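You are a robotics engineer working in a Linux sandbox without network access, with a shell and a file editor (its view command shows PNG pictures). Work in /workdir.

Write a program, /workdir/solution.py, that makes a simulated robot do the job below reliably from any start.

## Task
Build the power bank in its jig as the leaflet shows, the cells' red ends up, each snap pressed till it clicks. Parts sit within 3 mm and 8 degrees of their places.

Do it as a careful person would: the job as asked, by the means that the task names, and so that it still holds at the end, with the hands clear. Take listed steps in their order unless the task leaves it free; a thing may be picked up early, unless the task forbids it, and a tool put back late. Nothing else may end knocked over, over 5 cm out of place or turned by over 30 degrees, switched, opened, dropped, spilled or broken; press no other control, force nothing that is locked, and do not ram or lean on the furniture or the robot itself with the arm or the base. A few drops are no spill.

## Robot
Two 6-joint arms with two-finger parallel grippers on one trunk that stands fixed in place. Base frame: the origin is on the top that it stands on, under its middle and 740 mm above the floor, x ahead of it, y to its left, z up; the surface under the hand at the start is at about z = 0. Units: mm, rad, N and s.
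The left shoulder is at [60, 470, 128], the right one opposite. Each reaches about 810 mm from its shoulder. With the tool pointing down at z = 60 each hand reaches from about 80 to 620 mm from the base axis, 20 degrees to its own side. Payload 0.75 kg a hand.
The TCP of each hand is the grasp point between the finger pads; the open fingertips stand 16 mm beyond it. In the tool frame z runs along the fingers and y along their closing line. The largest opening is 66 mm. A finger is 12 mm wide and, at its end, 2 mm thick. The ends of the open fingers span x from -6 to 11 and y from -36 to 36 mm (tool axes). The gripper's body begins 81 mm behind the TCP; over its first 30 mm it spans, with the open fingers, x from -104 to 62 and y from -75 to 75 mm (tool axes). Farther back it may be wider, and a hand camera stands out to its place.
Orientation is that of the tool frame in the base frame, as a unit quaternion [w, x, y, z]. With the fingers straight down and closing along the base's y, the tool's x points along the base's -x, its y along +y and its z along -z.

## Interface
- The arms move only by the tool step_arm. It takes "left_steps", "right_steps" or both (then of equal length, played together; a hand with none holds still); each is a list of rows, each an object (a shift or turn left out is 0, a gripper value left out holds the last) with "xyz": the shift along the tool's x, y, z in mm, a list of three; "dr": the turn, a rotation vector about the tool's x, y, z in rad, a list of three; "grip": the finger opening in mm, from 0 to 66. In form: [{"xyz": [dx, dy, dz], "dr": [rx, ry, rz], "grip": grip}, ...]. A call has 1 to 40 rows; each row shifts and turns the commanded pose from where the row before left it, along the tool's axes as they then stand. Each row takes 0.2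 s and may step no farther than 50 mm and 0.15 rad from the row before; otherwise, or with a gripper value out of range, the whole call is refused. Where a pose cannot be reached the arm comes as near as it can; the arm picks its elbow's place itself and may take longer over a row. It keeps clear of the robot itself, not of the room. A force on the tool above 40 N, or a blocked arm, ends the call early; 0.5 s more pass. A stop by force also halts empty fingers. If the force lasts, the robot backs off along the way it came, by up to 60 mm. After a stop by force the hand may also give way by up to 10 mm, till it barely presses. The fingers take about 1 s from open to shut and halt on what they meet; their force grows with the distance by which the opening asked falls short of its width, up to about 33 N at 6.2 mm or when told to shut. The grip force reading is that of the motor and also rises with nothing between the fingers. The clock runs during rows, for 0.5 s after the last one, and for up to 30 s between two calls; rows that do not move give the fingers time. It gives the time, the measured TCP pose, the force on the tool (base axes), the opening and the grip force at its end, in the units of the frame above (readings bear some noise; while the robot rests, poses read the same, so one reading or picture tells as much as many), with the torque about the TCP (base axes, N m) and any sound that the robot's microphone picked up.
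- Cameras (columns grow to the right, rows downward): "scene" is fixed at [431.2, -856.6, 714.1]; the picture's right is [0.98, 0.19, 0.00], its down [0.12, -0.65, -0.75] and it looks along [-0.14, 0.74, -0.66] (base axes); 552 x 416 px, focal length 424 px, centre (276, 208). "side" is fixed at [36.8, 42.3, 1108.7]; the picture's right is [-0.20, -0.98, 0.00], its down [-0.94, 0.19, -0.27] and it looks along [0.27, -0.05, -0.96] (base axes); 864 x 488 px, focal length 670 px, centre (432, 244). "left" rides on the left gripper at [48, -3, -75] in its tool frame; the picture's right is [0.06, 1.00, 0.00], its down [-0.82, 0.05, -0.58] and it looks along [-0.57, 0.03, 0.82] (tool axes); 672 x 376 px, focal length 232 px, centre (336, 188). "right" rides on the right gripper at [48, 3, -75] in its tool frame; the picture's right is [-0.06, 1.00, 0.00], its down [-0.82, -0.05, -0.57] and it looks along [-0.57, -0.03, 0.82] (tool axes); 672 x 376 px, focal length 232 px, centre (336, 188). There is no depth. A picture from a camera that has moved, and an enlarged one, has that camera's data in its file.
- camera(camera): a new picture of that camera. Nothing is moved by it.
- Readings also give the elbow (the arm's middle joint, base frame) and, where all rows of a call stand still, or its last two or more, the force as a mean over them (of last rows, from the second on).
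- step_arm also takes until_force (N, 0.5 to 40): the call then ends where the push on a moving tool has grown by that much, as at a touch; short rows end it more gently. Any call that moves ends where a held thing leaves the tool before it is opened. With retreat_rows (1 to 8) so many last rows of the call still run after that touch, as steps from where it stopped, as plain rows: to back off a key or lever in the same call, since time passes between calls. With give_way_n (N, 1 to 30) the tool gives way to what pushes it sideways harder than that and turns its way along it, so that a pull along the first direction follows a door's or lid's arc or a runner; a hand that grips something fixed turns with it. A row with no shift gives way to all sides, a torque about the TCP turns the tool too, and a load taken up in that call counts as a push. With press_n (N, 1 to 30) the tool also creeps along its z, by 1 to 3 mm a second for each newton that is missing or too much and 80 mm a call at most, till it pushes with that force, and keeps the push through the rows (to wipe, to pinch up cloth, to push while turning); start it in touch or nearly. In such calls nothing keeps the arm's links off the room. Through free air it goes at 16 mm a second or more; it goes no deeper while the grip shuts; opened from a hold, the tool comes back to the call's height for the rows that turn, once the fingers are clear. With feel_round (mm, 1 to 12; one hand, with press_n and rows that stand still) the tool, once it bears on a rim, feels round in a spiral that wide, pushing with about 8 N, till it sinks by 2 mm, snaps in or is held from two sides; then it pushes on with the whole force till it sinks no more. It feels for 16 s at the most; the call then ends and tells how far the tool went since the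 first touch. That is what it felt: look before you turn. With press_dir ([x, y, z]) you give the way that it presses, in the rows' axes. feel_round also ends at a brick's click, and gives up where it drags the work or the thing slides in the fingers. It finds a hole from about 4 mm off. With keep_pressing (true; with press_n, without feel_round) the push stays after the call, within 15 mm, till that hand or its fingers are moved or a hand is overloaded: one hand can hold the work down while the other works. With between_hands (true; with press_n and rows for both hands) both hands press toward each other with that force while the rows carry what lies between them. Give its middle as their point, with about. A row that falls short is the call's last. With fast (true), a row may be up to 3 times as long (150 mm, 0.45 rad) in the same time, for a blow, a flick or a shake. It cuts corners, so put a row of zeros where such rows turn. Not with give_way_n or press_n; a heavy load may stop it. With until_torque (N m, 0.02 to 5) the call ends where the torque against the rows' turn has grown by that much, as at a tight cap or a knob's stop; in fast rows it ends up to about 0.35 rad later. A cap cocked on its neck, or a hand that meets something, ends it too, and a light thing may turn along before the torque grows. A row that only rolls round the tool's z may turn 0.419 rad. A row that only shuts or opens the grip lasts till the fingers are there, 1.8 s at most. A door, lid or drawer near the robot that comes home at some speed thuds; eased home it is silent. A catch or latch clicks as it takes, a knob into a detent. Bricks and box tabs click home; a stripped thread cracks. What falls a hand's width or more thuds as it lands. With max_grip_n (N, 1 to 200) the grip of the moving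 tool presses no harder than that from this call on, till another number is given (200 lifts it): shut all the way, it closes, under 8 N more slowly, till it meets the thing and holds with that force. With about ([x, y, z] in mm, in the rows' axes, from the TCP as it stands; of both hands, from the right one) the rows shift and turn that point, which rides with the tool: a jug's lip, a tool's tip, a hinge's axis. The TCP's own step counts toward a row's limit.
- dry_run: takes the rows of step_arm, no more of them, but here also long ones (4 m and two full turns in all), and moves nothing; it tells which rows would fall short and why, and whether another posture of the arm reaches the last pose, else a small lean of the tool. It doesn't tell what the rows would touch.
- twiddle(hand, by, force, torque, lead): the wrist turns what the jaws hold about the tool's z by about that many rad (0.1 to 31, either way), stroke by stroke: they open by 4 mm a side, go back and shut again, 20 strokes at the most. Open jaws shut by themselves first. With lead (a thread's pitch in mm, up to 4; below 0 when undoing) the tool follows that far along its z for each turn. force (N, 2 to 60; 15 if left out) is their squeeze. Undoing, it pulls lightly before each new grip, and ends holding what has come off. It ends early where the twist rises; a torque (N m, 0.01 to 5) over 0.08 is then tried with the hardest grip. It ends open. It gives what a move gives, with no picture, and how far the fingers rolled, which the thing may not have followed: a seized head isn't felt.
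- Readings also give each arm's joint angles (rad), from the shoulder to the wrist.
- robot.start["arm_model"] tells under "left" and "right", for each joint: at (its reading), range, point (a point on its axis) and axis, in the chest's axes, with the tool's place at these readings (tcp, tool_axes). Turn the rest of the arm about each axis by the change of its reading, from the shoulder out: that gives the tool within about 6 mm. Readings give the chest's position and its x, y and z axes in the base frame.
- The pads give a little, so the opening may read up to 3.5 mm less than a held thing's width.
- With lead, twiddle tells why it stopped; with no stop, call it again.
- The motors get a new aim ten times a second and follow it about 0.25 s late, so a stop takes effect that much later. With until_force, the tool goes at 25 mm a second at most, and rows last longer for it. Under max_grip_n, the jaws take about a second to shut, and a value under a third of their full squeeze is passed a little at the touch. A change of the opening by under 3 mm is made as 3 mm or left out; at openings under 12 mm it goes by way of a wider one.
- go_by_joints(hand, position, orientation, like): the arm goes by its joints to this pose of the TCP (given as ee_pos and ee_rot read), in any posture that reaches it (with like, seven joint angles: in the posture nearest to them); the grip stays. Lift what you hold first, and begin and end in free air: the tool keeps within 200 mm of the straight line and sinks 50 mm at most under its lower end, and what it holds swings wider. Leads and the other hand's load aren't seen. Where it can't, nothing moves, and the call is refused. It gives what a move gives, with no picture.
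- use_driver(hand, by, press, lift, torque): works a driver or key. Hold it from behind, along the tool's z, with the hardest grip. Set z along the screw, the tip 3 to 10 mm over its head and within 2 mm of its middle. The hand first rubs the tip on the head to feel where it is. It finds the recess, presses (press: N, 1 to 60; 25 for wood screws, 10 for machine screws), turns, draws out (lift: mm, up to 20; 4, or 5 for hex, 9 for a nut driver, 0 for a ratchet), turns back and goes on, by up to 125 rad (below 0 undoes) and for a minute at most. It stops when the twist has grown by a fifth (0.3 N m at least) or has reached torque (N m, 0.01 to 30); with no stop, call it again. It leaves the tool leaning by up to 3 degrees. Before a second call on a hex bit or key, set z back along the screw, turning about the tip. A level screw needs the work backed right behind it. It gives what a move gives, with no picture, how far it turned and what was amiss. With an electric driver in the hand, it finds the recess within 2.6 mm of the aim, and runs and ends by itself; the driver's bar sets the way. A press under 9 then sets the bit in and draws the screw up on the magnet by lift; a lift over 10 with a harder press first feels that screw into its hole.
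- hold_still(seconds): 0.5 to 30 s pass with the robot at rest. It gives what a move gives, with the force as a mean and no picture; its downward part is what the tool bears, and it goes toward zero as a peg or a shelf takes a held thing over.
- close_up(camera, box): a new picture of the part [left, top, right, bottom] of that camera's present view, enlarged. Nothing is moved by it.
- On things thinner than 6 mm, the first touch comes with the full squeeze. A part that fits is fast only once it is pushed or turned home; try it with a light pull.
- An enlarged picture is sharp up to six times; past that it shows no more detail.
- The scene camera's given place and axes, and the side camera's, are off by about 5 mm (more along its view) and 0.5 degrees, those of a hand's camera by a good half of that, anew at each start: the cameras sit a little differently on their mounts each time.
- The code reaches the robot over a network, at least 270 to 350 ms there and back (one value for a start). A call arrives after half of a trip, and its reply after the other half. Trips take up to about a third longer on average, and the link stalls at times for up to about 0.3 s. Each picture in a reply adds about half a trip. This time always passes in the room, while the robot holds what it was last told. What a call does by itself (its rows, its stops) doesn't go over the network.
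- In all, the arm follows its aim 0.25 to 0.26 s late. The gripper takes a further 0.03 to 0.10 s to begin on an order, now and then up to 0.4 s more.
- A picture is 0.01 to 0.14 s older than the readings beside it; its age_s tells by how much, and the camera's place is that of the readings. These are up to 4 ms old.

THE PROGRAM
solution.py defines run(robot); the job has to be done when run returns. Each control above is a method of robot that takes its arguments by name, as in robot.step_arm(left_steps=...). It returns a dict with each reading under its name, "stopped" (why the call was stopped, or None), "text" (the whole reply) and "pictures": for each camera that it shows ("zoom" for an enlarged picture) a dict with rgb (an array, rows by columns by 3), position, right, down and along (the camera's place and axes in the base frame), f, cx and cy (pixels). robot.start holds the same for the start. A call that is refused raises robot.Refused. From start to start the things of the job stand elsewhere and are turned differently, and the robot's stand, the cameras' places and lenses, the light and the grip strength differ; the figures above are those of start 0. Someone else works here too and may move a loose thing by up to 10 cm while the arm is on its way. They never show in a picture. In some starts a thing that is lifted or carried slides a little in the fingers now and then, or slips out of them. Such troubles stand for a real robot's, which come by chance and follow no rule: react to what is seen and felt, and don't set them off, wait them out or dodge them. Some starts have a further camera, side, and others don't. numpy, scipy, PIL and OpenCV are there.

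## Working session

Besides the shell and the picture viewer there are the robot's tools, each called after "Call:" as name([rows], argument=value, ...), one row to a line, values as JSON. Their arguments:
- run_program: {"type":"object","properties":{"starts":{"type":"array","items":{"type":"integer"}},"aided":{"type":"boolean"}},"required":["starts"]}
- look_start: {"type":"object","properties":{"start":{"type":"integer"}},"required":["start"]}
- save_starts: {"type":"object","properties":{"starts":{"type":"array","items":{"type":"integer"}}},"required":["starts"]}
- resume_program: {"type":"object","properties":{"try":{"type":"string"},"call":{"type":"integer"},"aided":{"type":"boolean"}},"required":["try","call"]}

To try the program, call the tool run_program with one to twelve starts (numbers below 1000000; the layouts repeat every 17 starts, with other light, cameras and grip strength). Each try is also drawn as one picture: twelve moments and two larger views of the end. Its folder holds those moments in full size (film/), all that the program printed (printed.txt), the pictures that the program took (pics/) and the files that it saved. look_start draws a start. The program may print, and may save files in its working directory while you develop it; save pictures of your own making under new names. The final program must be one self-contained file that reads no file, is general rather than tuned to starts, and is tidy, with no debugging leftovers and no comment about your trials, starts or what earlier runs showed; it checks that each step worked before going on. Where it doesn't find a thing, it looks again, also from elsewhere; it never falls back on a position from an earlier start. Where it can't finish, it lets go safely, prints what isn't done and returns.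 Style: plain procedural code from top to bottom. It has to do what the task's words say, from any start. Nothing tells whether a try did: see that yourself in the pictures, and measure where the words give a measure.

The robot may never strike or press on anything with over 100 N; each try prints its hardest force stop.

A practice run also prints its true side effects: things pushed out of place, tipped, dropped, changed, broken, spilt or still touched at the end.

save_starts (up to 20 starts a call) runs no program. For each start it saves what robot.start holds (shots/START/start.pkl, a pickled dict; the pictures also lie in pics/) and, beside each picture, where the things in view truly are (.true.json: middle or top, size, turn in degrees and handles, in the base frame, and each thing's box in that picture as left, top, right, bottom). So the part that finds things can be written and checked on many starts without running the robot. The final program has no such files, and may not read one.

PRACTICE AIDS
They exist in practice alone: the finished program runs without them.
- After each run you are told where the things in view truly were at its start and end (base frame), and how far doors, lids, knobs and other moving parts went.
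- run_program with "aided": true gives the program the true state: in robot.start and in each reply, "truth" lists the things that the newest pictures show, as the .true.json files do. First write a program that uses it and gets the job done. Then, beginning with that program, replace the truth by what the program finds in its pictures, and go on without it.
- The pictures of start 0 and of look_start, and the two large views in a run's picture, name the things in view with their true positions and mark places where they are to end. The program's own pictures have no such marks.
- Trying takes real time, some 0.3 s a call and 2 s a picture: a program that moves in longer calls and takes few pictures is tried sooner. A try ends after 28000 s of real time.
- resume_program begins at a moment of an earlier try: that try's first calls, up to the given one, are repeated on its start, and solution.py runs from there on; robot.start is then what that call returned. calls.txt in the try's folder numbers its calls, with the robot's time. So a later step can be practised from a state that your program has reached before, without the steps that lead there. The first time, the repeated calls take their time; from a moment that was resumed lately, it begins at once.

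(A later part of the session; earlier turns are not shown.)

```bash
cd /workdir && ls && wc -l src/*.py dev/*.py && cat runs/012_start20/notes.txt | tail -40
```

```text
build.py
ck
dev
mont.py
notes.txt
pics
runs
shots
solution.py
src
start0
view
   195 src/10_geometry.py
    80 src/20_shapes.py
   170 src/30_vision.py
   231 src/40_arm.py
    46 src/50_eyes.py
    70 src/52_calibrate.py
   204 src/55_find.py
   110 src/58_survey.py
   106 src/60_space.py
   124 src/65_plan.py
   121 src/70_handle.py
    35 src/80_job.py
    77 dev/base.py
    48 dev/cal1.py
    53 dev/dev.py
    26 dev/e1.py
    24 dev/e2.py
    17 dev/e3.py
    30 dev/e4.py
     8 dev/g0.py
     9 dev/m1.py
    22 dev/rect.py
    18 dev/runs.py
    50 dev/s0.py
     8 dev/t1.py
    42 dev/t2.py
    29 dev/t3.py
    19 dev/t4.py
    13 dev/t5.py
    20 dev/t6.py
    50 dev/vis.py
  2055 total
68 plan lower spacer right 6.21 0.00 0 65
71 sight lower spacer 0.78 0.90 [ 0.1 -0.1 -0.2  0.2  0.5  0. ] #1
74 miss [0.5 0.4 0.9]
75 sight lower spacer 0.82 0.95 [ 0.4  0.   0.   0.   0.  -0. ] #2
76 miss [ 0.4 -0.3  0.7]
77 gripped 46.20 47 [ 0.3 -0.6  0.1]
79 held lower spacer 0.95 347.66 [-0.  -0.   0.4 -0.1 -0.1  0.2] #3
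81 held lower spacer 0.95 350.80 [-0.  -0.   0.1 -0.  -0.1  0. ] #4
81 jig 0.76 23.25 [ 0.5  1.5 -1.4  0.   0.1  0. ] [0.2 0.1 0.4 0.4 0.4 0.2] #5
84 held lower spacer 0.94 346.55 [ 0.   0.  -0.  -0.   0.1 -0. ] #6
84 jig 0.72 28.14 [ 0.1 -0.3 -0.1 -0.  -0.   0. ] [0.2 0.1 0.3 0.4 0.5 0.2] #7
89 over [0.9 0.6 1.4] [-1.3, -2.7, -4.8]
90 down [ 2.4  3.1 11. ] [0.7, 0.3, 22.8] []
91 press 5 [ 2.5  3.6 11. ] [-0.5, 1.0, 27.5] []
92 press 10 [ 2.7  3.8 10.8] [1.4, 4.7, 33.0] []
93 press 18 [ 2.8  4.  10.4] [2.5, 6.7, 36.1] []
94 press 26 [2.6 3.6 9.5] [-0.3, -3.2, -0.5] []
Traceback (most recent call last):
  File "solution.py", line 1553, in run
    try: main(robot)
         ~~~~^^^^^^^
  File "solution.py", line 1565, in main
    install(scene,STEPS[k])
    ~~~~~~~^^^^^^^^^^^^^^^^
  File "solution.py", line 1501, in install
    put(scene, move.put, step)
    ~~~^^^^^^^^^^^^^^^^^^^^^^^
  File "solution.py", line 1449, in put
    bear(arm, unloaded, [-Z * 3, Z * 0], foot)
    ~~~~^^^^^^^^^^^^^^^^^^^^^^^^^^^^^^^^^^^^^^
  File "solution.py", line 677, in bear
    return play(arm, rows_for(arm, [unloaded + levers @ force / STIFFNESS for force in forces]))
                     ~~~~~~~~^^^^^^^^^^^^^^^^^^^^^^^^^^^^^^^^^^^^^^^^^^^^^^^^^^^^^^^^^^^^^^^^^^
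  File "solution.py", line 588, in rows_for
    rows += rows_between(arm.command, goal)
            ~~~~~~~~~~~~^^^^^^^^^^^^^^^^^^^
  File "solution.py", line 550, in rows_between
    shift, rotation = goal[:3, 3] - start[:3, 3], turn_vector(start[:3, :3].T @ goal[:3, :3])
                                    ~~~~~^^^^^^^
TypeError: 'NoneType' object is not subscriptable
```

```bash
cd /workdir && cat src/10_geometry.py src/20_shapes.py src/30_vision.py
```

```text
import math

import cv2
import numpy as np
from scipy.optimize import least_squares
from scipy.spatial import ConvexHull
from scipy.spatial.transform import Rotation

cv2.setNumThreads(1)


class Record:
    """A bundle of named values."""

    def __init__(self, **fields):
        vars(self).update(fields)


class Setback(Exception):
    """A step did not go as planned."""


# ---------------------------------------------------------------- poses (4 x 4, mm and rad)

DEG = math.pi / 180
X, Y, Z = np.eye(3)
DOWN = np.diag([-1.0, 1.0, -1.0])
norm = np.linalg.norm


def turn(vector):
    return cv2.Rodrigues(np.asarray(vector, float))[0]


def turn_vector(rotation):
    return Rotation.from_matrix(rotation).as_rotvec()


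def frame(position=(0, 0, 0), rotation=None):
    pose = np.eye(4)
    pose[:3, 3] = position
    if rotation is not None:
        pose[:3, :3] = rotation
    return pose


def flat(x, y, z, yaw=0.0):
    return frame((x, y, z), turn(Z * yaw))


def inverse(pose):
    return frame(-pose[:3, :3].T @ pose[:3, 3], pose[:3, :3].T)


def apply(pose, points):
    return np.asarray(points, float) @ pose[:3, :3].T + pose[:3, 3]


def nudge(pose, change):
    """The pose shifted and turned about its own origin, along the outer axes."""
    return frame(pose[:3, 3] + change[:3], turn(change[3:]) @ pose[:3, :3])


def difference(pose, reference):
    """The change that nudges the reference into the pose."""
    return np.r_[pose[:3, 3] - reference[:3, 3], turn_vector(pose[:3, :3] @ reference[:3, :3].T)]


def raised(pose, height):
    return frame(pose[:3, 3] + Z * height, pose[:3, :3])


def yaw_of(pose):
    return math.atan2(pose[1, 0], pose[0, 0])


def tilt_of(pose):
    return math.acos(np.clip(pose[2, 2], -1, 1))


def unit(vectors):
    return vectors / (norm(vectors, axis=-1, keepdims=True) + 1e-9)


def spread(shift, height, lean, yaw):
    """Standard deviations of a pose, given in mm and degrees."""
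    return np.array([shift, shift, height, lean * DEG, lean * DEG, yaw * DEG])


# ---------------------------------------------------------------- shapes made of convex solids

def solid(points, colour, spacing=2.0):
    """A convex solid with its planes and with sample points along its edges."""
    points = np.asarray(points, float)
    hull = ConvexHull(points)
    planes, plane_of = np.unique(np.round(hull.equations, 6), axis=0, return_inverse=True)
    printed = np.ptp(points[:, 2]) < 0.2
    samples = []
    for corners, neighbours, own in zip(hull.simplices, hull.neighbors, plane_of):
        for k, other in enumerate(plane_of[neighbours]):
            a, b = points[np.delete(corners, k)]
            sides = planes[[own, other], :3]
            if own >= other or (printed and sides[:, 2].max() < 0.9):
                continue
            count = max(1, round(norm(b - a) / spacing))
            for i in range(count):
                samples.append(np.r_[a + (b - a) * (i + 0.5) / count, (b - a) / count, sides.ravel()])
    middle = (points.max(0) + points.min(0)) / 2
    return Record(points=points, planes=planes, colour=np.array(colour, float), samples=np.array(samples),
                  middle=middle, radius=norm(points - middle, axis=1).max())


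def prism(outline, bottom, top, colour):
    return solid([(x, y, z) for x, y in outline for z in (bottom, top)], colour)


def block(x, y, length, width, bottom, top, colour, corner=0.0):
    angles = np.linspace(0, math.pi / 2, 5) if corner else [0.0]
    outline = [(x + sx * (length / 2 - corner + corner * math.cos(a)), y + sy * (width / 2 - corner + corner * math.sin(a)))
               for sx in (-1, 1) for sy in (-1, 1) for a in angles]
    return prism(outline, bottom, top, colour)


def disc(x, y, diameter, bottom, top, colour):
    count = 32 if diameter > 10 else 16
    radius = diameter / 2 / math.sqrt(math.cos(math.pi / count))
    angles = np.arange(count) * 2 * math.pi / count
    return prism(np.c_[x + radius * np.cos(angles), y + radius * np.sin(angles)], bottom, top, colour)


def shape(*solids):
    points = np.vstack([s.points for s in solids])
    low, high = points.min(0), points.max(0)
    corners = np.array([(x, y, z) for x in (low[0], high[0]) for y in (low[1], high[1]) for z in (low[2], high[2])])
    return Record(solids=solids, samples=np.vstack([s.samples for s in solids]), low=low, high=high, corners=corners,
                  middle=(low + high) / 2, radius=norm(high - low) / 2)


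def part(name, repeats, colour, *solids):
    """A named shape that looks the same so many times in a full turn about its z."""
    model = shape(*solids)
    model.name, model.repeats, model.colour = name, repeats, np.array(colour, float)
    return model


def resting(model, rotation):
    """The pose in which a shape, turned like this, lies on the table at the origin."""
    corners = model.corners @ rotation.T
    return frame(-np.r_[corners[:, :2].mean(0), corners[:, 2].min()], rotation)


def thing(model, pose):
    return Record(shape=model, pose=pose)


def middle_of(item):
    return apply(item.pose, item.shape.middle)


def corners_of(item):
    return apply(item.pose, item.shape.corners)


def turned(item, yaw):
    """The thing turned about the upright through its middle."""
    middle = middle_of(item)
    return thing(item.shape, frame(middle, turn(Z * yaw)) @ frame(-middle) @ item.pose)


def cast(origin, rays, things):
    """Distance, colour and owner of what each unit ray meets first; the table lies behind everything."""
    distance = np.full(len(rays), 1e4)
    colour = np.tile(np.array(TABLE, float), (len(rays), 1))
    owner = np.full(len(rays), -1)
    for number, item in enumerate(things):
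        start = apply(inverse(item.pose), origin)
        local = rays @ item.pose[:3, :3]
        to_middle = item.shape.middle - start
        if (to_middle @ to_middle - (local @ to_middle) ** 2).min() > item.shape.radius ** 2:
            continue
        for piece in item.shape.solids:
            to_middle = piece.middle - start
            near = np.flatnonzero(to_middle @ to_middle - (local @ to_middle) ** 2 < piece.radius ** 2)
            if not len(near):
                continue
            slope = local[near] @ piece.planes[:, :3].T + 1e-12
            reach = -(piece.planes[:, :3] @ start + piece.planes[:, 3]) / slope
            entries = np.where(slope < 0, reach, -1e9)
            enter, leave = entries.max(1), np.where(slope > 0, reach, 1e9).min(1)
            hit = (enter < leave) & (enter > 0) & (enter < distance[near])
            upward = piece.planes[entries[hit].argmax(1), :3] @ item.pose[2, :3]
            distance[near[hit]], owner[near[hit]] = enter[hit], number
            colour[near[hit]] = piece.colour * (0.62 + 0.38 * np.clip(upward, -0.3, 1))[:, None]
    return distance, colour, owner


# ---------------------------------------------------------------- the things of the job
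# Each origin lies in the middle of the underside; x runs to the right of the leaflet's view from above.

TABLE, STEEL, WHITE, BLACK = (120, 155, 125), (175, 175, 172), (205, 202, 190), (28, 28, 28)
GREEN, RED, YELLOW, ORANGE = (45, 130, 62), (185, 52, 45), (200, 182, 78), (190, 100, 48)
PORT, TEAL, PAD, NAVY = (45, 60, 165), (85, 115, 125), (55, 100, 140), (20, 65, 125)
BOARD, GREY, SOOT, CARD = (36, 92, 52), (66, 66, 70), (42, 42, 42), (160, 122, 70)
SOCKETS = [(21.5 * (i - 1.5), 21.5 * (j - 0.5)) for j in range(2) for i in range(4)]
CORNERS = [(sx, sy) for sx in (-1, 1) for sy in (-1, 1)]
SIDES = (-1, 1)
ROUND = 1000

JIG = part("jig", 2, STEEL, block(0, 0, 149.6, 103.8, 0, 6, STEEL, 6),
           *[disc(65 * sx, 42.1 * sy, 8.8, 6, 8.5, STEEL) for sx, sy in CORNERS],
           *[block(0, 34.7 * s, 88, 9.2, 6, 14.5, STEEL) for s in SIDES],
           *[block(56.2 * s, 0, 9.2, 48, 6, 14.5, STEEL) for s in SIDES],
           block(0, 0, 99.6, 56.6, 6, 10, (50, 50, 50), 3),
           *[block(0, 26.6 * s, 96, 3.4, 10, 16, BLACK) for s in SIDES],
           *[block(48.1 * s, 0, 3.4, 53, 10, 16, BLACK) for s in SIDES],
           *[block(0, 25.3 * s, 94.6, 1.2, 16, 21, BLACK) for s in SIDES],
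           *[block(46.8 * s, 0, 1.2, 51.6, 16, 21, BLACK) for s in SIDES],
           *[disc(x, y, 12, 10, 10.1, STEEL) for x, y in SOCKETS])
LOWER = part("lower spacer", 2, SOOT, block(0, 0, 90, 47, 0, 26, GREY),
             *[disc(x, y, 20.9, 26, 26.05, BLACK) for x, y in SOCKETS])
CELL = part("cell", ROUND, GREEN, disc(0, 0, 18.3, 0, 64.5, GREEN), disc(0, 0, 18.4, 57, 60, (150, 55, 30)),
            disc(0, 0, 14.5, 64.5, 64.6, WHITE), disc(0, 0, 7, 64.6, 65, (150, 150, 148)))
UPPER = part("upper spacer", 2, ORANGE, block(0, 0, 90, 47, 0, 15, ORANGE),
             *[disc(x, y, 6.2, 15, 15.05, STEEL) for x, y in SOCKETS], *[disc(39 * s, 0, 5, 15, 21, ORANGE) for s in SIDES])
PLATE = part("contact plate", 2, YELLOW, block(0, 0, 88, 44, 0, 3, YELLOW),
             *[block(0, 10.75 * s, 68, 6, 3, 3.05, (150, 148, 145)) for s in SIDES],
             *[disc(39 * s, 0, 6.6, 3, 3.05, (90, 85, 75)) for s in SIDES],
             *[block(31.1 * sx, 17 * sy, 1.3, 6, 3, 4.6, BLACK) for sx, sy in CORNERS],
             *[block(27 * sx, 21.1 * sy, 6, 1.3, 3, 4.6, BLACK) for sx, sy in CORNERS])
CIRCUIT = part("charging circuit", 1, BOARD, block(0, 0, 60, 40, 0, 2.2, BOARD),
               *[block(-19, 9 * s, 13.8, 7, 2.2, 14.7, (50, 85, 60)) for s in SIDES],
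               *[block(-19, 9 * s, 13.8, 7, 14.7, 14.75, STEEL) for s in SIDES],
               *[block(-19, 9 * s, 12, 5.3, 14.75, 14.8, PORT) for s in SIDES],
               block(-2.4, -12.5, 8.5, 8.5, 2.2, 6.3, (72, 72, 72)),
               *[block(13 + 13.1 * s, 7, 1.3, 16, 2.2, 3.8, BLACK) for s in SIDES],
               *[block(13 + 9 * sx, 7 + 9.1 * sy, 6, 1.3, 2.2, 3.8, BLACK) for sx, sy in CORNERS],
               *[block(19 + 7.1 * s, -12, 1.3, 12, 2.2, 3.8, BLACK) for s in SIDES],
               *[block(19, -12 + 7.1 * s, 12, 1.3, 2.2, 3.8, BLACK) for s in SIDES])
DISPLAY = part("charge display", 1, (50, 58, 60), block(0, 0, 24, 16, 0, 11, WHITE, 1),
               block(0, 0, 22, 14, 11, 11.05, BLACK), block(7.2, -2, 3, 4, 11.05, 11.1, TEAL),
               *[block(x, 0, 5.2, 8.6, 11.05, 11.1, (62, 80, 86), 2) for x in (-5.5, 1)])
EMITTER = part("torch emitter", ROUND, (210, 198, 85), disc(0, 0, 12, 0, 11, STEEL), disc(0, 0, 10, 11, 11.05, (210, 198, 85)))
SLEEVE = part("sleeve", 2, NAVY, *[block(0, 27.75 * s, 100, 1.5, 0, 84, NAVY) for s in SIDES],
              *[block(49.25 * s, 0, 1.5, 57, 0, 84, NAVY) for s in SIDES])
CAP = part("top cap", 1, SOOT, block(0, 0, 94.6, 51.6, 0, 7, BLACK), block(0, 0, 100, 57, 7, 15, SOOT, 2),
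           *[block(-19, 9 * s, 15.3, 8.2, 15, 15.05, STEEL) for s in SIDES],
           *[block(-19, 9 * s, 12.4, 5.8, 15.05, 15.1, PORT) for s in SIDES],
           block(13, 7, 24, 16, 15, 15.05, TEAL, 2), disc(19, -12, 11, 15, 15.05, (210, 198, 85)))
KNOB = part("red knob", ROUND, RED, disc(0, 0, 13, 0, 7, RED))

TRAY = part("tray", 1, STEEL, block(0, 0, 222, 132, 0, 3, STEEL, 6), block(60, 36.3, 76, 35, 3, 12, PAD),
            block(72.5, -37.7, 50, 30, 3, 12, PAD), block(-59.6, 36, 66, 28, 3, 12, PAD), block(-90.3, -38, 17, 11, 3, 12, PAD),
            block(-40.3, -38, 8.4, 8.4, 3, 12, PAD), block(4.8, -38, 9, 9, 3, 12, PAD))
TRAY.samples = np.vstack([piece.samples for piece in TRAY.solids[:3]])
RACK = part("rack", 2, WHITE, block(0, 0, 186, 85, 0, 19, WHITE),
            *[disc(46.7 * (i - 1.5), 23.35 * s, 19.2, 19, 19.05, (110, 108, 100)) for i in range(4) for s in SIDES])
LEAFLET = part("leaflet", 1, WHITE, solid([(211 * s, y, z) for s in SIDES for y, z in ((0, 0), (150, 259), (153, 0))], WHITE))
CARTON = part("carton", 2, CARD, block(0, 0, 220, 160, 0, 130, CARD))
ARM_BASE = part("arm base", 1, SOOT, disc(0, 0, 236, 0, 6, SOOT), disc(0, 0, 160, 6, 90, SOOT), disc(0, 0, 170, 90, 170, SOOT))
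MAST = part("mast", 1, GREY, disc(0, 0, 104, 0, 45, GREY), block(0, 0, 70, 70, 45, 105, GREY),
            *[solid([(36 - 0.364 * z + 26 * sx, 26 * sy, z) for z in (low, low + 70) for sx, sy in CORNERS], GREY, 20)
              for low in range(100, 600, 70)])

# One finger, in the tool's axes with the jaws shut; the other is its mirror image.
WEDGE = [(9.5, 0, 16), (9.6, 1.5, 16), (-0.2, 0, 16), (-0.2, 1.5, 16),
         (24.5, 7.6, -57.6), (24, 36.2, -57.6), (-28.1, 8.1, -57.6), (-24, 36.2, -57.6)]
KNUCKLE = [(16 + 10.5 * math.cos(a), y, -49 + 10.5 * math.sin(a)) for a in np.arange(12) * math.pi / 6 for y in (7, 29)]
SLIDE = [(x, y, z) for x in (-25, 22) for y in (7.5, 33) for z in (-57.6, -80)]
FINGERS = {side: shape(*[solid(np.array(points) * [1, side, 1], (30, 35, 30)) for points in (WEDGE, KNUCKLE, SLIDE)])
           for side in SIDES}
TIP = np.array([4.6, 0, 16])


def fingers(tool, opening):
    return [thing(FINGERS[side], tool @ frame(Y * side * opening / 2)) for side in SIDES]

# ---------------------------------------------------------------- fitting shapes to the edges in pictures

def make_view(picture, pose, gain):
    return Record(rgb=cv2.transform(picture["rgb"], np.diag(gain)), pose=pose, f=picture["f"],
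                  centre=np.array([picture["cx"], picture["cy"]]), fingers=[])


def project(view, points):
    local = apply(inverse(view.pose), points)
    return local[..., :2] / np.maximum(local[..., 2:], 1.0) * view.f + view.centre


def rays_of(view, pixels):
    return unit(np.c_[(pixels - view.centre) / view.f, np.ones(len(pixels))]) @ view.pose[:3, :3].T


def at_height(view, pixels, z):
    rays = rays_of(view, np.atleast_2d(pixels))
    return view.pose[:3, 3] + rays * ((z - view.pose[2, 3]) / np.minimum(rays[:, 2:], -0.05))


def in_picture(view, pixels, margin=3):
    return ((pixels > margin) & (pixels < np.array(view.rgb.shape[1::-1]) - margin)).all(-1)


def pixel_size(view, item):
    return max(apply(inverse(view.pose), middle_of(item))[2], 30.0) / view.f


def cutout(view, item, margin, finest):
    """The part of a picture round a thing, with pixels not much finer than asked for (both in mm)."""
    size, pixels = pixel_size(view, item), project(view, corners_of(item))
    bounds, shrink = np.array(view.rgb.shape[1::-1]), max(1, int(finest / size))
    pad = 1.4 * margin / size + 12 * shrink
    low = np.clip(pixels.min(0) - pad, 0, bounds - 8 * shrink).astype(int)
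    count = np.maximum((np.minimum(pixels.max(0) + pad, bounds) - low) // shrink, 8).astype(int)
    rgb = view.rgb[low[1]:low[1] + count[1] * shrink, low[0]:low[0] + count[0] * shrink]
    return Record(rgb=cv2.resize(rgb, count.tolist(), interpolation=cv2.INTER_AREA).astype(np.float32), pose=view.pose,
                  f=view.f / shrink, centre=(view.centre - low) / shrink, fingers=view.fingers, slopes={})


def read(image, pixels):
    grid = (pixels - 0.5).astype(np.float32)
    return cv2.remap(image, grid[..., 0], grid[..., 1], cv2.INTER_LINEAR, borderMode=cv2.BORDER_CONSTANT)


def slopes(view, blur):
    """Colour steps along columns and rows, relative to the brightness there."""
    blur = 0.8 * 1.5 ** max(0, round(math.log(blur / 0.8, 1.5)))
    if blur not in view.slopes:
        smooth = cv2.GaussianBlur(view.rgb, (0, 0), blur)
        level = cv2.GaussianBlur(view.rgb.mean(2), (0, 0), 2 * blur + 2)[..., None] + 25
        gain = 2.5 * math.hypot(blur, 0.9) / 8 / level
        view.slopes[blur] = [cv2.Sobel(smooth, -1, dx, 1 - dx) * gain for dx in (1, 0)]
    return view.slopes[blur]


def expected_edges(view, item, others, most=700):
    """The edge samples of a thing that should show in a picture, with the colour step across each."""
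    samples = item.shape.samples
    eye = view.pose[:3, 3]
    to_eye = apply(inverse(item.pose), eye) - samples[:, :3]
    first, second = (samples[:, 6:9] * to_eye).sum(1) > 0, (samples[:, 9:] * to_eye).sum(1) > 0
    sharp = (samples[:, 6:9] * samples[:, 9:]).sum(1) < 0.75
    samples = samples[(first != second) | (first & second & sharp)]
    samples = samples[in_picture(view, project(view, apply(item.pose, samples[:, :3])))]
    samples = samples[np.linspace(0, len(samples) - 1, min(most, len(samples))).astype(int)]
    if len(samples) < 8:
        return None
    points = apply(item.pose, samples[:, :3])
    pixels = project(view, points)
    along = project(view, points + samples[:, 3:6] @ item.pose[:3, :3].T) - pixels
    across = unit(along[:, ::-1] * [1, -1])
    depth = norm(points - eye, axis=1)
    sides = np.vstack([pixels + 1.3 * across, pixels - 1.3 * across])
    distance, colour, owner = cast(eye, rays_of(view, sides), [item] + list(others) + view.fingers)
    distance, colour, owner = distance.reshape(2, -1), colour.reshape(2, -1, 3), owner.reshape(2, -1)
    step = (colour[0] - colour[1]) / (colour.mean((0, 2))[:, None] + 25)
    shows = (distance.min(0) > depth * (1 - 5 / view.f) - 0.5) & (norm(step, axis=1) > 0.25) & (owner == 0).any(0)
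    if shows.sum() < 8:
        return None
    return Record(points=samples[shows, :3], across=across[shows], hue=unit(step[shows]),
                  weight=np.minimum(norm(along[shows], axis=1) / 4, 1) * np.minimum(norm(step[shows], axis=1), 1))


def edge_strength(view, edges, pixels, blur):
    """How well the picture shows each edge (rows) at the given pixels (columns), from 0 to 1."""
    by_column, by_row = (read(image, pixels) for image in slopes(view, blur))
    step = by_column * edges.across[:, None, :1] + by_row * edges.across[:, None, 1:]
    fitting = np.einsum("nkc,nc->nk", step, edges.hue.astype(np.float32))
    fitting = np.maximum(1.6 * fitting - 0.6 * norm(step, axis=2), 0)
    return fitting / (fitting + 0.25)


def coarse_search(views, item, others, reach, yaws, step):
    """Slides and turns a thing over the table; gives the pose in which its edges show best."""
    ticks = np.arange(-math.ceil(reach / step), math.ceil(reach / step) + 1) * step
    shifts = np.array([(x, y, 0) for x in ticks for y in ticks if math.hypot(x, y) <= reach + step / 2])
    views = [cutout(view, item, reach + item.shape.radius * max(np.abs(yaws)), 0.6 * step) for view in views]
    best = (0.0, item.pose)
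    for yaw in yaws:
        pose, scores, total = turned(item, yaw).pose, np.zeros(len(shifts)), 3.0
        for view in views:
            edges = expected_edges(view, thing(item.shape, pose), others, most=260 if len(views) == 1 else 130)
            if edges is not None:
                pixels = project(view, apply(pose, edges.points)[:, None] + shifts)
                scores += edges.weight @ edge_strength(view, edges, pixels, 0.7 * step / pixel_size(view, item))
                total += edges.weight.sum()
        if scores.max() / total > best[0]:
            best = (scores.max() / total, nudge(pose, np.r_[shifts[scores.argmax()], 0, 0, 0]))
    return best[1]


def match_edges(view, edges, pose, reach):
    """For each edge sample: how far across it the picture's edge lies (pixels), and how clear that is."""
    offsets = np.linspace(-reach, reach, 2 * min(math.ceil(reach), 12) + 1)
    pixels = project(view, apply(pose, edges.points))
    strength = edge_strength(view, edges, pixels[:, None] + edges.across[:, None] * offsets[:, None], reach / 8)
    peaks = np.zeros_like(strength)
    inner = strength[:, 1:-1]
    peaks[:, 1:-1] = inner * (inner >= strength[:, :-2]) * (inner > strength[:, 2:])
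    best = np.clip((peaks * (1 - 0.5 * (offsets / reach) ** 2)).argmax(1), 1, len(offsets) - 2)
    rows = np.arange(len(best))
    before, at, after = (strength[rows, best + k] for k in (-1, 0, 1))
    between = np.clip((after - before) / (2 * (2 * at - before - after) + 1e-6), -0.5, 0.5)
    return offsets[best] + between * (offsets[1] - offsets[0]), peaks[rows, best]


def edge_jacobian(view, edges, pose):
    points = apply(pose, edges.points)
    local = apply(inverse(view.pose), points)
    pull = np.c_[edges.across, -(edges.across * local[:, :2]).sum(1) / local[:, 2]] * view.f / local[:, 2:]
    pull = pull @ view.pose[:3, :3].T
    return np.c_[pull, np.cross(points - pose[:3, 3], pull)]


def fit(views, item, others, prior, reach=3.0, mean=None):
    """Refines the pose of a thing; gives the pose, the share of its edges that agree, and the covariance.

    prior holds standard deviations (or a covariance) about mean; reach is how far off the edges may be, in mm.
    """
    pose, views = item.pose, [cutout(view, item, 2 * reach, reach / 7) for view in views]
    mean = pose if mean is None else mean
    stiffness = np.diag(1 / prior ** 2) if prior.ndim == 1 else np.linalg.inv(prior)
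    normal, agree, total = stiffness, 0.0, 0.0
    for stage, share in enumerate((1, 0.8, 0.55, 0.35, 0.2, 0, 0)):
        if stage in (0, 3, 5):
            expected = [expected_edges(view, thing(item.shape, pose), others) for view in views]
        found = []
        for view, edges in zip(views, expected):
            if edges is not None:
                size = pixel_size(view, item)
                span = max(share * reach / size, 0.6 / size, 2.5)
                offset, clear = match_edges(view, edges, pose, span)
                found.append((edge_jacobian(view, edges, pose), offset, clear, edges.weight, np.full(len(clear), span)))
        if not found:
            return Record(pose=item.pose, quality=0.0, support=0.0, covariance=np.linalg.inv(stiffness))
        jacobian, offset, clear, weight, span = (np.concatenate(column) for column in zip(*found))
        change, away = np.zeros(6), difference(pose, mean)
        for width in (0.6, 0.4, 0.3, 0.25):
            miss = (offset - jacobian @ change) / (width * span)
            trust = weight * clear * (clear > 0.12) / (1 + miss ** 2) ** 2 / (0.35 * span) ** 2
            normal = jacobian.T @ (jacobian * trust[:, None]) + stiffness
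            change = np.linalg.solve(normal, jacobian.T @ (trust * offset) - stiffness @ away)
        pose = nudge(pose, change)
        agree = weight @ ((clear > 0.2) & (abs(offset - jacobian @ change) < 0.6 * span))
        total = weight.sum()
    return Record(pose=pose, quality=agree / (total + 1), support=agree, covariance=np.linalg.inv(normal))
```

```bash
cd /workdir && cat src/40_arm.py src/50_eyes.py src/52_calibrate.py
```

```text
# ---------------------------------------------------------------- the arms
# The joints are read with a fixed error each (offsets) and stop short of their command by their friction (lag).

JOINTS = [0, 1, 3, 4, 5, 6]
USUAL_LAG = {1: np.array([2, 6, 1, 1.5, 4, 2.5]) / 1000, -1: np.array([-2.8, 0, -13, -1.5, -3, -2]) / 1000}
SHOULDER_LAG_PER_MM = {1: -0.019e-3, -1: -0.092e-3}
STIFFNESS = np.array([43, 265, 227, 10.4, 37, 10.4]) * 1000  # N mm for each rad between command and joint


def read_pose(reply, name):
    w, x, y, z = reply[name + "_ee_rot"]
    return frame(reply[name + "_ee_pos"], Rotation.from_quat([x, y, z, w]).as_matrix())


def squared_up(columns):
    return Rotation.from_matrix(np.array(columns, float).T).as_matrix()


def camera_pose(picture):
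    return frame(picture["position"], squared_up([picture["right"], picture["down"], picture["along"]]))


def make_arm(robot, name):
    model, picture = robot.start["arm_model"][name], robot.start["pictures"][name]
    chest = np.array(robot.start["chest position"])
    arm = Record(robot=robot, name=name, zero=np.array(model["at"])[JOINTS], limits=np.array(model["range"])[JOINTS],
                 axes=unit(np.array(model["axis"])[JOINTS]), points=np.array(model["point"])[JOINTS] + chest,
                 tool=frame(chest + model["tcp"], squared_up(model["tool_axes"])),
                 errors=np.zeros(11), offsets=np.zeros(6), flange=np.eye(4), lens=picture, gain=colour_gain(picture),
                 held=None, in_hand=None, command=None, sides=np.zeros(6),
                 lag={side: lag.copy() for side, lag in USUAL_LAG.items()})
    arm.joints = arm.zero.copy()
    arm.told_mount = inverse(read_pose(robot.start, name)) @ camera_pose(picture)
    arm.mount = arm.told_mount.copy()
    take_readings(arm, robot.start)
    arm.rest = joints_for(arm, frame(arm.points[1] + (200, 0, 120), DOWN))
    return arm


def chain(arm, joints):
    """The tool's pose, and the axis and a point of each joint."""
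    motion, axes, points = np.eye(4), np.empty((6, 3)), np.empty((6, 3))
    for k in range(6):
        axes[k], points[k] = motion[:3, :3] @ arm.axes[k], apply(motion, arm.points[k])
        rotation = turn(arm.axes[k] * (joints[k] - arm.zero[k]))
        motion = motion @ frame(arm.points[k] - rotation @ arm.points[k], rotation)
    return motion @ arm.tool, axes, points


def jacobian_of(pose, axes, points):
    return np.vstack([np.cross(axes, pose[:3, 3] - points).T, axes.T])


def solve_joints(arm, pose, near):
    """The joint angles for a pose, found from those nearby; None if there are none."""
    joints = np.array(near, float)
    for _ in range(30):
        now, axes, points = chain(arm, joints)
        step = np.linalg.solve(jacobian_of(now, axes, points) + 1e-9 * np.eye(6), difference(pose, now))
        joints += step * min(1, 0.5 / (abs(step).max() + 1e-12))
        if abs(step).max() < 1e-4:
            return joints
    return None


def tool_at(arm, joints):
    """Where the tool truly is when the joints read like this."""
    return chain(arm, joints + arm.offsets)[0] @ arm.flange


def tool_of(arm):
    return tool_at(arm, arm.joints)


def joints_for(arm, pose, near=None):
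    """The readings that put the tool truly at a pose; None if they lie at the edge of the arm's range or beyond."""
    pose = pose @ inverse(arm.flange)
    if near is None:
        wrist = apply(pose, -200 * Z) - arm.points[1]
        if norm(wrist) > 600:
            return None
        joints = solve_joints(arm, pose, [math.atan2(wrist[1], wrist[0]) * arm.axes[0, 2], 0.2, 1.3, 0, 1.5, 0])
        if joints is not None:
            joints[5] = (joints[5] - arm.offsets[5] + math.pi) % (2 * math.pi) - math.pi + arm.offsets[5]
    else:
        joints = solve_joints(arm, pose, near + arm.offsets)
    if joints is None:
        return None
    joints -= arm.offsets
    inside = (joints > arm.limits[:, 0] + 0.06).all() and (joints < arm.limits[:, 1] - 0.06).all()
    return joints if inside and joints[2] > 0.3 and joints[4] > 0.25 else None


def take_readings(arm, reply):
    angles = np.array(reply[arm.name + "_joint angles"])[JOINTS]
    joints = solve_joints(arm, read_pose(reply, arm.name), angles)
    arm.joints = angles if joints is None else joints
    arm.opening = reply[arm.name + "_opening"]
    arm.reply = reply


def rows_between(start, goal):
    shift, rotation = goal[:3, 3] - start[:3, 3], turn_vector(start[:3, :3].T @ goal[:3, :3])
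    count = max(1, math.ceil(norm(shift) / 48), math.ceil(norm(rotation) / 0.145))
    return [{"xyz": (shift @ start[:3, :3] @ turn(rotation * k / count) / count).tolist(), "dr": (rotation / count).tolist()}
            for k in range(count)]


def play(arm, rows, **options):
    """Sends rows to the arm; False if the arm did not run them as told."""
    for first in range(0, len(rows), 40):
        reply = arm.robot.step_arm(**{arm.name + "_steps": rows[first:first + 40]}, **options)
        take_readings(arm, reply)
        if reply["stopped"] or "out of reach" in reply["text"]:
            arm.command = None
            return False
    return True


def regain_command(arm):
    """Gives the arm an absolute aim, so that later rows start from a known command."""
    pose = chain(arm, arm.joints)[0]
    x, y, z, w = Rotation.from_matrix(pose[:3, :3]).as_quat()
    like = np.insert(arm.joints, 2, 0.0).tolist()
    take_readings(arm, arm.robot.go_by_joints(hand=arm.name, position=pose[:3, 3].tolist(), orientation=[w, x, y, z], like=like))
    arm.command, arm.sides = pose, np.zeros(6)


def lag_of(arm, joints, sides):
    """How far the command lies from each joint while it moves to the given side."""
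    lag = np.where(sides > 0, arm.lag[1], arm.lag[-1])
    lever = norm((chain(arm, joints)[0][:3, 3] - arm.points[1])[:2])
    lag[1] += SHOULDER_LAG_PER_MM[1 if sides[1] > 0 else -1] * lever
    return lag


def rows_for(arm, commands):
    rows = []
    for command in commands:
        goal = chain(arm, command)[0]
        rows += rows_between(arm.command, goal)
        arm.command = goal
    return rows


def follow(arm, path, grip=None, free=True, **options):
    """Runs through a list of joint readings, commanding each joint ahead of its aim by its lag."""
    if arm.command is None:
        regain_command(arm)
    aims, commands, sides = arm.joints.copy(), [solve_joints(arm, arm.command, arm.joints)], np.zeros(6)
    for joints in path:
        moving = abs(joints - aims) > 7e-4
        sides = np.where(moving, np.sign(joints - aims), sides)
        lag, slack = lag_of(arm, joints, sides), commands[-1] - aims
        if (abs(lag - slack) * moving).max() > 0.008 and norm(joints - aims) < 0.08:
            commands.append(np.where(moving, aims + 0.85 * lag + 0.15 * slack, commands[-1]))
        commands.append(np.where(moving, joints + lag, commands[-1]))
        travel, aims = joints - arm.joints, np.where(moving, joints, aims)
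    rows = rows_for(arm, commands[1:])
    if grip is not None:
        rows[0]["grip"] = grip
    arm.sides = np.where(sides == 0, arm.sides, sides)
    if not play(arm, rows + [{}], **options):
        return False
    for k in range(6):
        if free and 0.005 < travel[k] * sides[k] < 0.25:
            arm.lag[sides[k]][k] += 0.25 * np.clip(aims[k] - arm.joints[k], -0.01, 0.01)
    return True


def straight_path(arm, start, goal, near, stride):
    """Joint readings along a straight line of the tool; None if it leaves the arm's range."""
    change = difference(goal, start)
    count = max(1, math.ceil(norm(change[:3]) / stride), math.ceil(norm(change[3:]) / 0.12))
    path = []
    for k in range(1, count + 1):
        near = joints_for(arm, nudge(start, change * k / count), near)
        if near is None:
            return None
        path.append(near)
    return path


def joint_path(arm, start, goal):
    """Joint readings along an even swing of all joints."""
    poses = [tool_at(arm, start + (goal - start) * share) for share in np.linspace(0, 1, 7)]
    steps = np.array([difference(b, a) for a, b in zip(poses, poses[1:])])
    count = math.floor(6 * max(norm(steps[:, :3], axis=1).max() / 40, norm(steps[:, 3:], axis=1).max() / 0.135))
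    shares = np.cumsum([0.4] + [1] * count + [0.5, 0.2])
    return [start + (goal - start) * share / shares[-1] for share in shares]


def trim(arm, goal):
    """A last small correction: joints that have to go on the way they came get just their miss added to the command."""
    miss = goal - arm.joints
    sides, command = np.sign(miss), solve_joints(arm, arm.command, arm.joints)
    aims = np.where(sides == arm.sides, command + miss, goal + lag_of(arm, goal, sides) - 0.0008 * sides)
    moving = abs(miss) > np.array([0.9, 1.2, 1.2, 2.5, 1.5, 5]) / 1000
    arm.sides = np.where(moving, sides, arm.sides)
    return play(arm, rows_for(arm, [np.where(moving, aims, command)]) + [{}])


def miss_of(arm, tool, point):
    return apply(tool_of(arm), point) - apply(tool, point)


def move_to(arm, tool, grip=None, stride=16, point=TIP, within=None, free=True):
    """Moves the tool in a straight line and, if asked, trims until a point of it is within (sideways, upward) mm."""
    path = straight_path(arm, tool_of(arm), tool, arm.joints, stride)
    if path is None:
        raise Setback("the %s arm does not reach there" % arm.name)
    done = follow(arm, path, grip, free)
    for _ in range(4 if within else 0):
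        miss = miss_of(arm, tool, point)
        if not done or (norm(miss[:2]) < within[0] and abs(miss[2]) < within[1]):
            break
        done = trim(arm, path[-1])
    if not done:
        raise Setback("the %s arm was stopped" % arm.name)


def set_grip(arm, opening):
    play(arm, [{"grip": opening}, {}])


def bear(arm, unloaded, forces, point):
    """Leans on whatever a point of the tool touches with each force in turn, starting from an unloaded command."""
    tool, axes, points = chain(arm, arm.joints + arm.offsets)
    levers = np.cross(axes, apply(tool, point) - points)
    return play(arm, rows_for(arm, [unloaded + levers @ force / STIFFNESS for force in forces]))

# ---------------------------------------------------------------- looking with the hand cameras

CLEAR_SIGHT = turn(Y * -13 * DEG) @ Z  # in the tool's axes: from the camera past the fingers


def colour_gain(picture):
    """The factors that give the table its usual colour in the pictures of a camera."""
    pixels = picture["rgb"].reshape(-1, 3).astype(np.float32)
    red, green, blue = pixels.T
    table = (green > 1.08 * red) & (green > 1.03 * blue) & (green > 60)
    return np.float32(TABLE) / np.median(pixels[table if table.mean() > 0.03 else green > 60], axis=0)


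def place_view(view):
    """Sets where a picture was taken from, by the present calibration of its arm."""
    arm = view.arm
    view.joints = solve_joints(arm, view.told @ inverse(arm.told_mount), view.joints)
    view.tool = tool_at(arm, view.joints)
    view.pose = view.tool @ arm.mount
    view.fingers = fingers(view.tool, view.opening)
    return view


def look(arm, points=None):
    """An enlarged picture from the hand's camera: of the given points, or of all that lies past the fingers."""
    size = np.array(arm.lens["rgb"].shape[1::-1])
    middle, half = size * [0.5, 0.29], size * 0.29
    if points is not None:
        whole = Record(pose=tool_of(arm) @ arm.mount, f=arm.lens["f"], centre=np.array([arm.lens["cx"], arm.lens["cy"]]))
        pixels = np.clip(project(whole, points), 0, size)
        half = size / 2 * np.clip((np.ptp(pixels, axis=0) / size).max(), 0.2, 1)
        middle = np.clip((pixels.max(0) + pixels.min(0)) / 2, half, size - half)
    box = np.round(np.r_[middle - half, middle + half]).astype(int).tolist()
    picture = arm.robot.close_up(camera=arm.name, box=box)["pictures"]["zoom"]
    view = make_view(picture, None, arm.gain)
    view.arm, view.told, view.joints, view.opening = arm, camera_pose(picture), arm.joints, arm.opening
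    view.read, view.jig = read_pose(arm.reply, arm.name), None
    return place_view(view)


def viewpoint(arm, target, distance, lean, swing=0.0, roll=0.0):
    """The tool's pose for looking at a point from the arm's own side, or from so far round it."""
    away = target - arm.points[1]
    rotation = turn(Z * (math.atan2(away[1], away[0]) + swing)) @ turn(Y * -lean) @ turn(Z * roll) @ turn(Y * 13 * DEG) @ DOWN
    return frame(target - rotation @ (CLEAR_SIGHT * distance + arm.mount[:3, 3]), rotation)

# ---------------------------------------------------------------- calibrating the arms against the jig

def fit_mount(arm, views):
    """Finds where the camera sits on the hand, from the fingertips in its pictures."""
    misfits = [difference(inverse(view.read) @ view.told, arm.told_mount) for view in views]
    arm.mount = arm.told_mount = nudge(arm.told_mount, np.median(misfits, axis=0))
    wedges = shape(*[solid((np.array(WEDGE) + Y * views[0].opening / 2) * [1, side, 1], (30, 35, 30), 1.0) for side in SIDES])
    wedges.samples = wedges.samples[wedges.samples[:, 2] > -8]
    own = [Record(**{**vars(view), "pose": arm.mount, "fingers": []}) for view in views[:4]]
    pose = np.eye(4)
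    for reach in (6.0, 2.0):
        result = fit(own, thing(wedges, pose), [], np.r_[4, 4, 4, 0.01 * DEG, 0.01 * DEG, 0.2 * DEG], reach, np.eye(4))
        pose = result.pose
    arm.mount = arm.first_mount = inverse(pose) @ arm.mount
    for view in views:
        place_view(view)


def fit_jig(view, pose, reach):
    """Fits the jig in one picture, without relying on how the camera is turned."""
    step = max(1.0, reach / 10)
    pose = coarse_search([view], thing(JIG, pose), [], reach, np.array([0] if reach < 10 else [-6, -3, 0, 3, 6]) * DEG, step)
    for span in (3 * step, 2.0):
        result = fit([view], thing(JIG, pose), [], spread(20, 20, 5, 5), span)
        pose = result.pose
    result.view = view
    result.score = result.quality * min(result.support / 150, 1) * math.sqrt(colour_match(view, thing(JIG, pose), []))
    return result


def note_jig(scene, result):
    """Notes in a picture where the jig lies in the camera's axes."""
    view = result.view
    lever = np.eye(6)
    lever[:3, 3:] = np.cross(np.eye(3), result.pose[:3, 3] - view.pose[:3, 3]).T
    noise = 4 * result.covariance + lever @ np.diag(spread(0.3, 0.3, 0.1, 0.1) ** 2) @ lever.T
    view.jig, view.trust = inverse(view.pose) @ result.pose, np.linalg.inv(np.linalg.cholesky(noise))
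    scene.sights.append(Record(arm=view.arm, joints=view.joints, jig=view.jig, trust=view.trust))


def adjust(scene):
    """Solves for the errors of the joints and of the mounts that make all pictures of the jig agree."""
    arms, seen, jig = scene.arms, scene.sights, scene.jig.pose
    doubt = np.r_[[2.5 * DEG] * 6, 0.6, 0.6, 0.6, [0.35 * DEG] * 2]

    def settle(values):
        for arm, own in zip(arms, values[3:].reshape(len(arms), -1)):
            arm.errors, arm.offsets, arm.flange = own, own[:6], frame(own[6:9])
            arm.mount = frame(TIP, turn(np.r_[own[9:], 0])) @ frame(-TIP) @ arm.first_mount
        return flat(values[0], values[1], 0, values[2])

    def misses(values):
        pose = settle(values)
        return np.concatenate([view.trust @ difference(tool_at(view.arm, view.joints) @ view.arm.mount @ view.jig, pose)
                               for view in seen] + [arm.errors / doubt for arm in arms])

    first = np.concatenate([[jig[0, 3], jig[1, 3], yaw_of(jig)]] + [arm.errors for arm in arms])
    scale = np.r_[5, 5, 0.02, np.tile(doubt, len(arms))]
    scene.jig.pose = settle(least_squares(misses, first, loss="soft_l1", f_scale=2.0, x_scale=scale, xtol=1e-4, ftol=1e-3).x)


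def spot_jig(views):
    """The best fit of the jig in pictures from an arm that is not calibrated yet."""
    results = []
    for view in views:
        plan, low = colour_plan([view], SOOT, 14)
        for pose in patches(plan, 1, low, np.array([0, 0, 95, 54]), np.array([0, 0, 135, 90]), np.arange(-180, 0, 8) * DEG, 3):
            results.append(fit_jig(view, pose, 20))
    return sorted(results, key=lambda result: -result.score)
```

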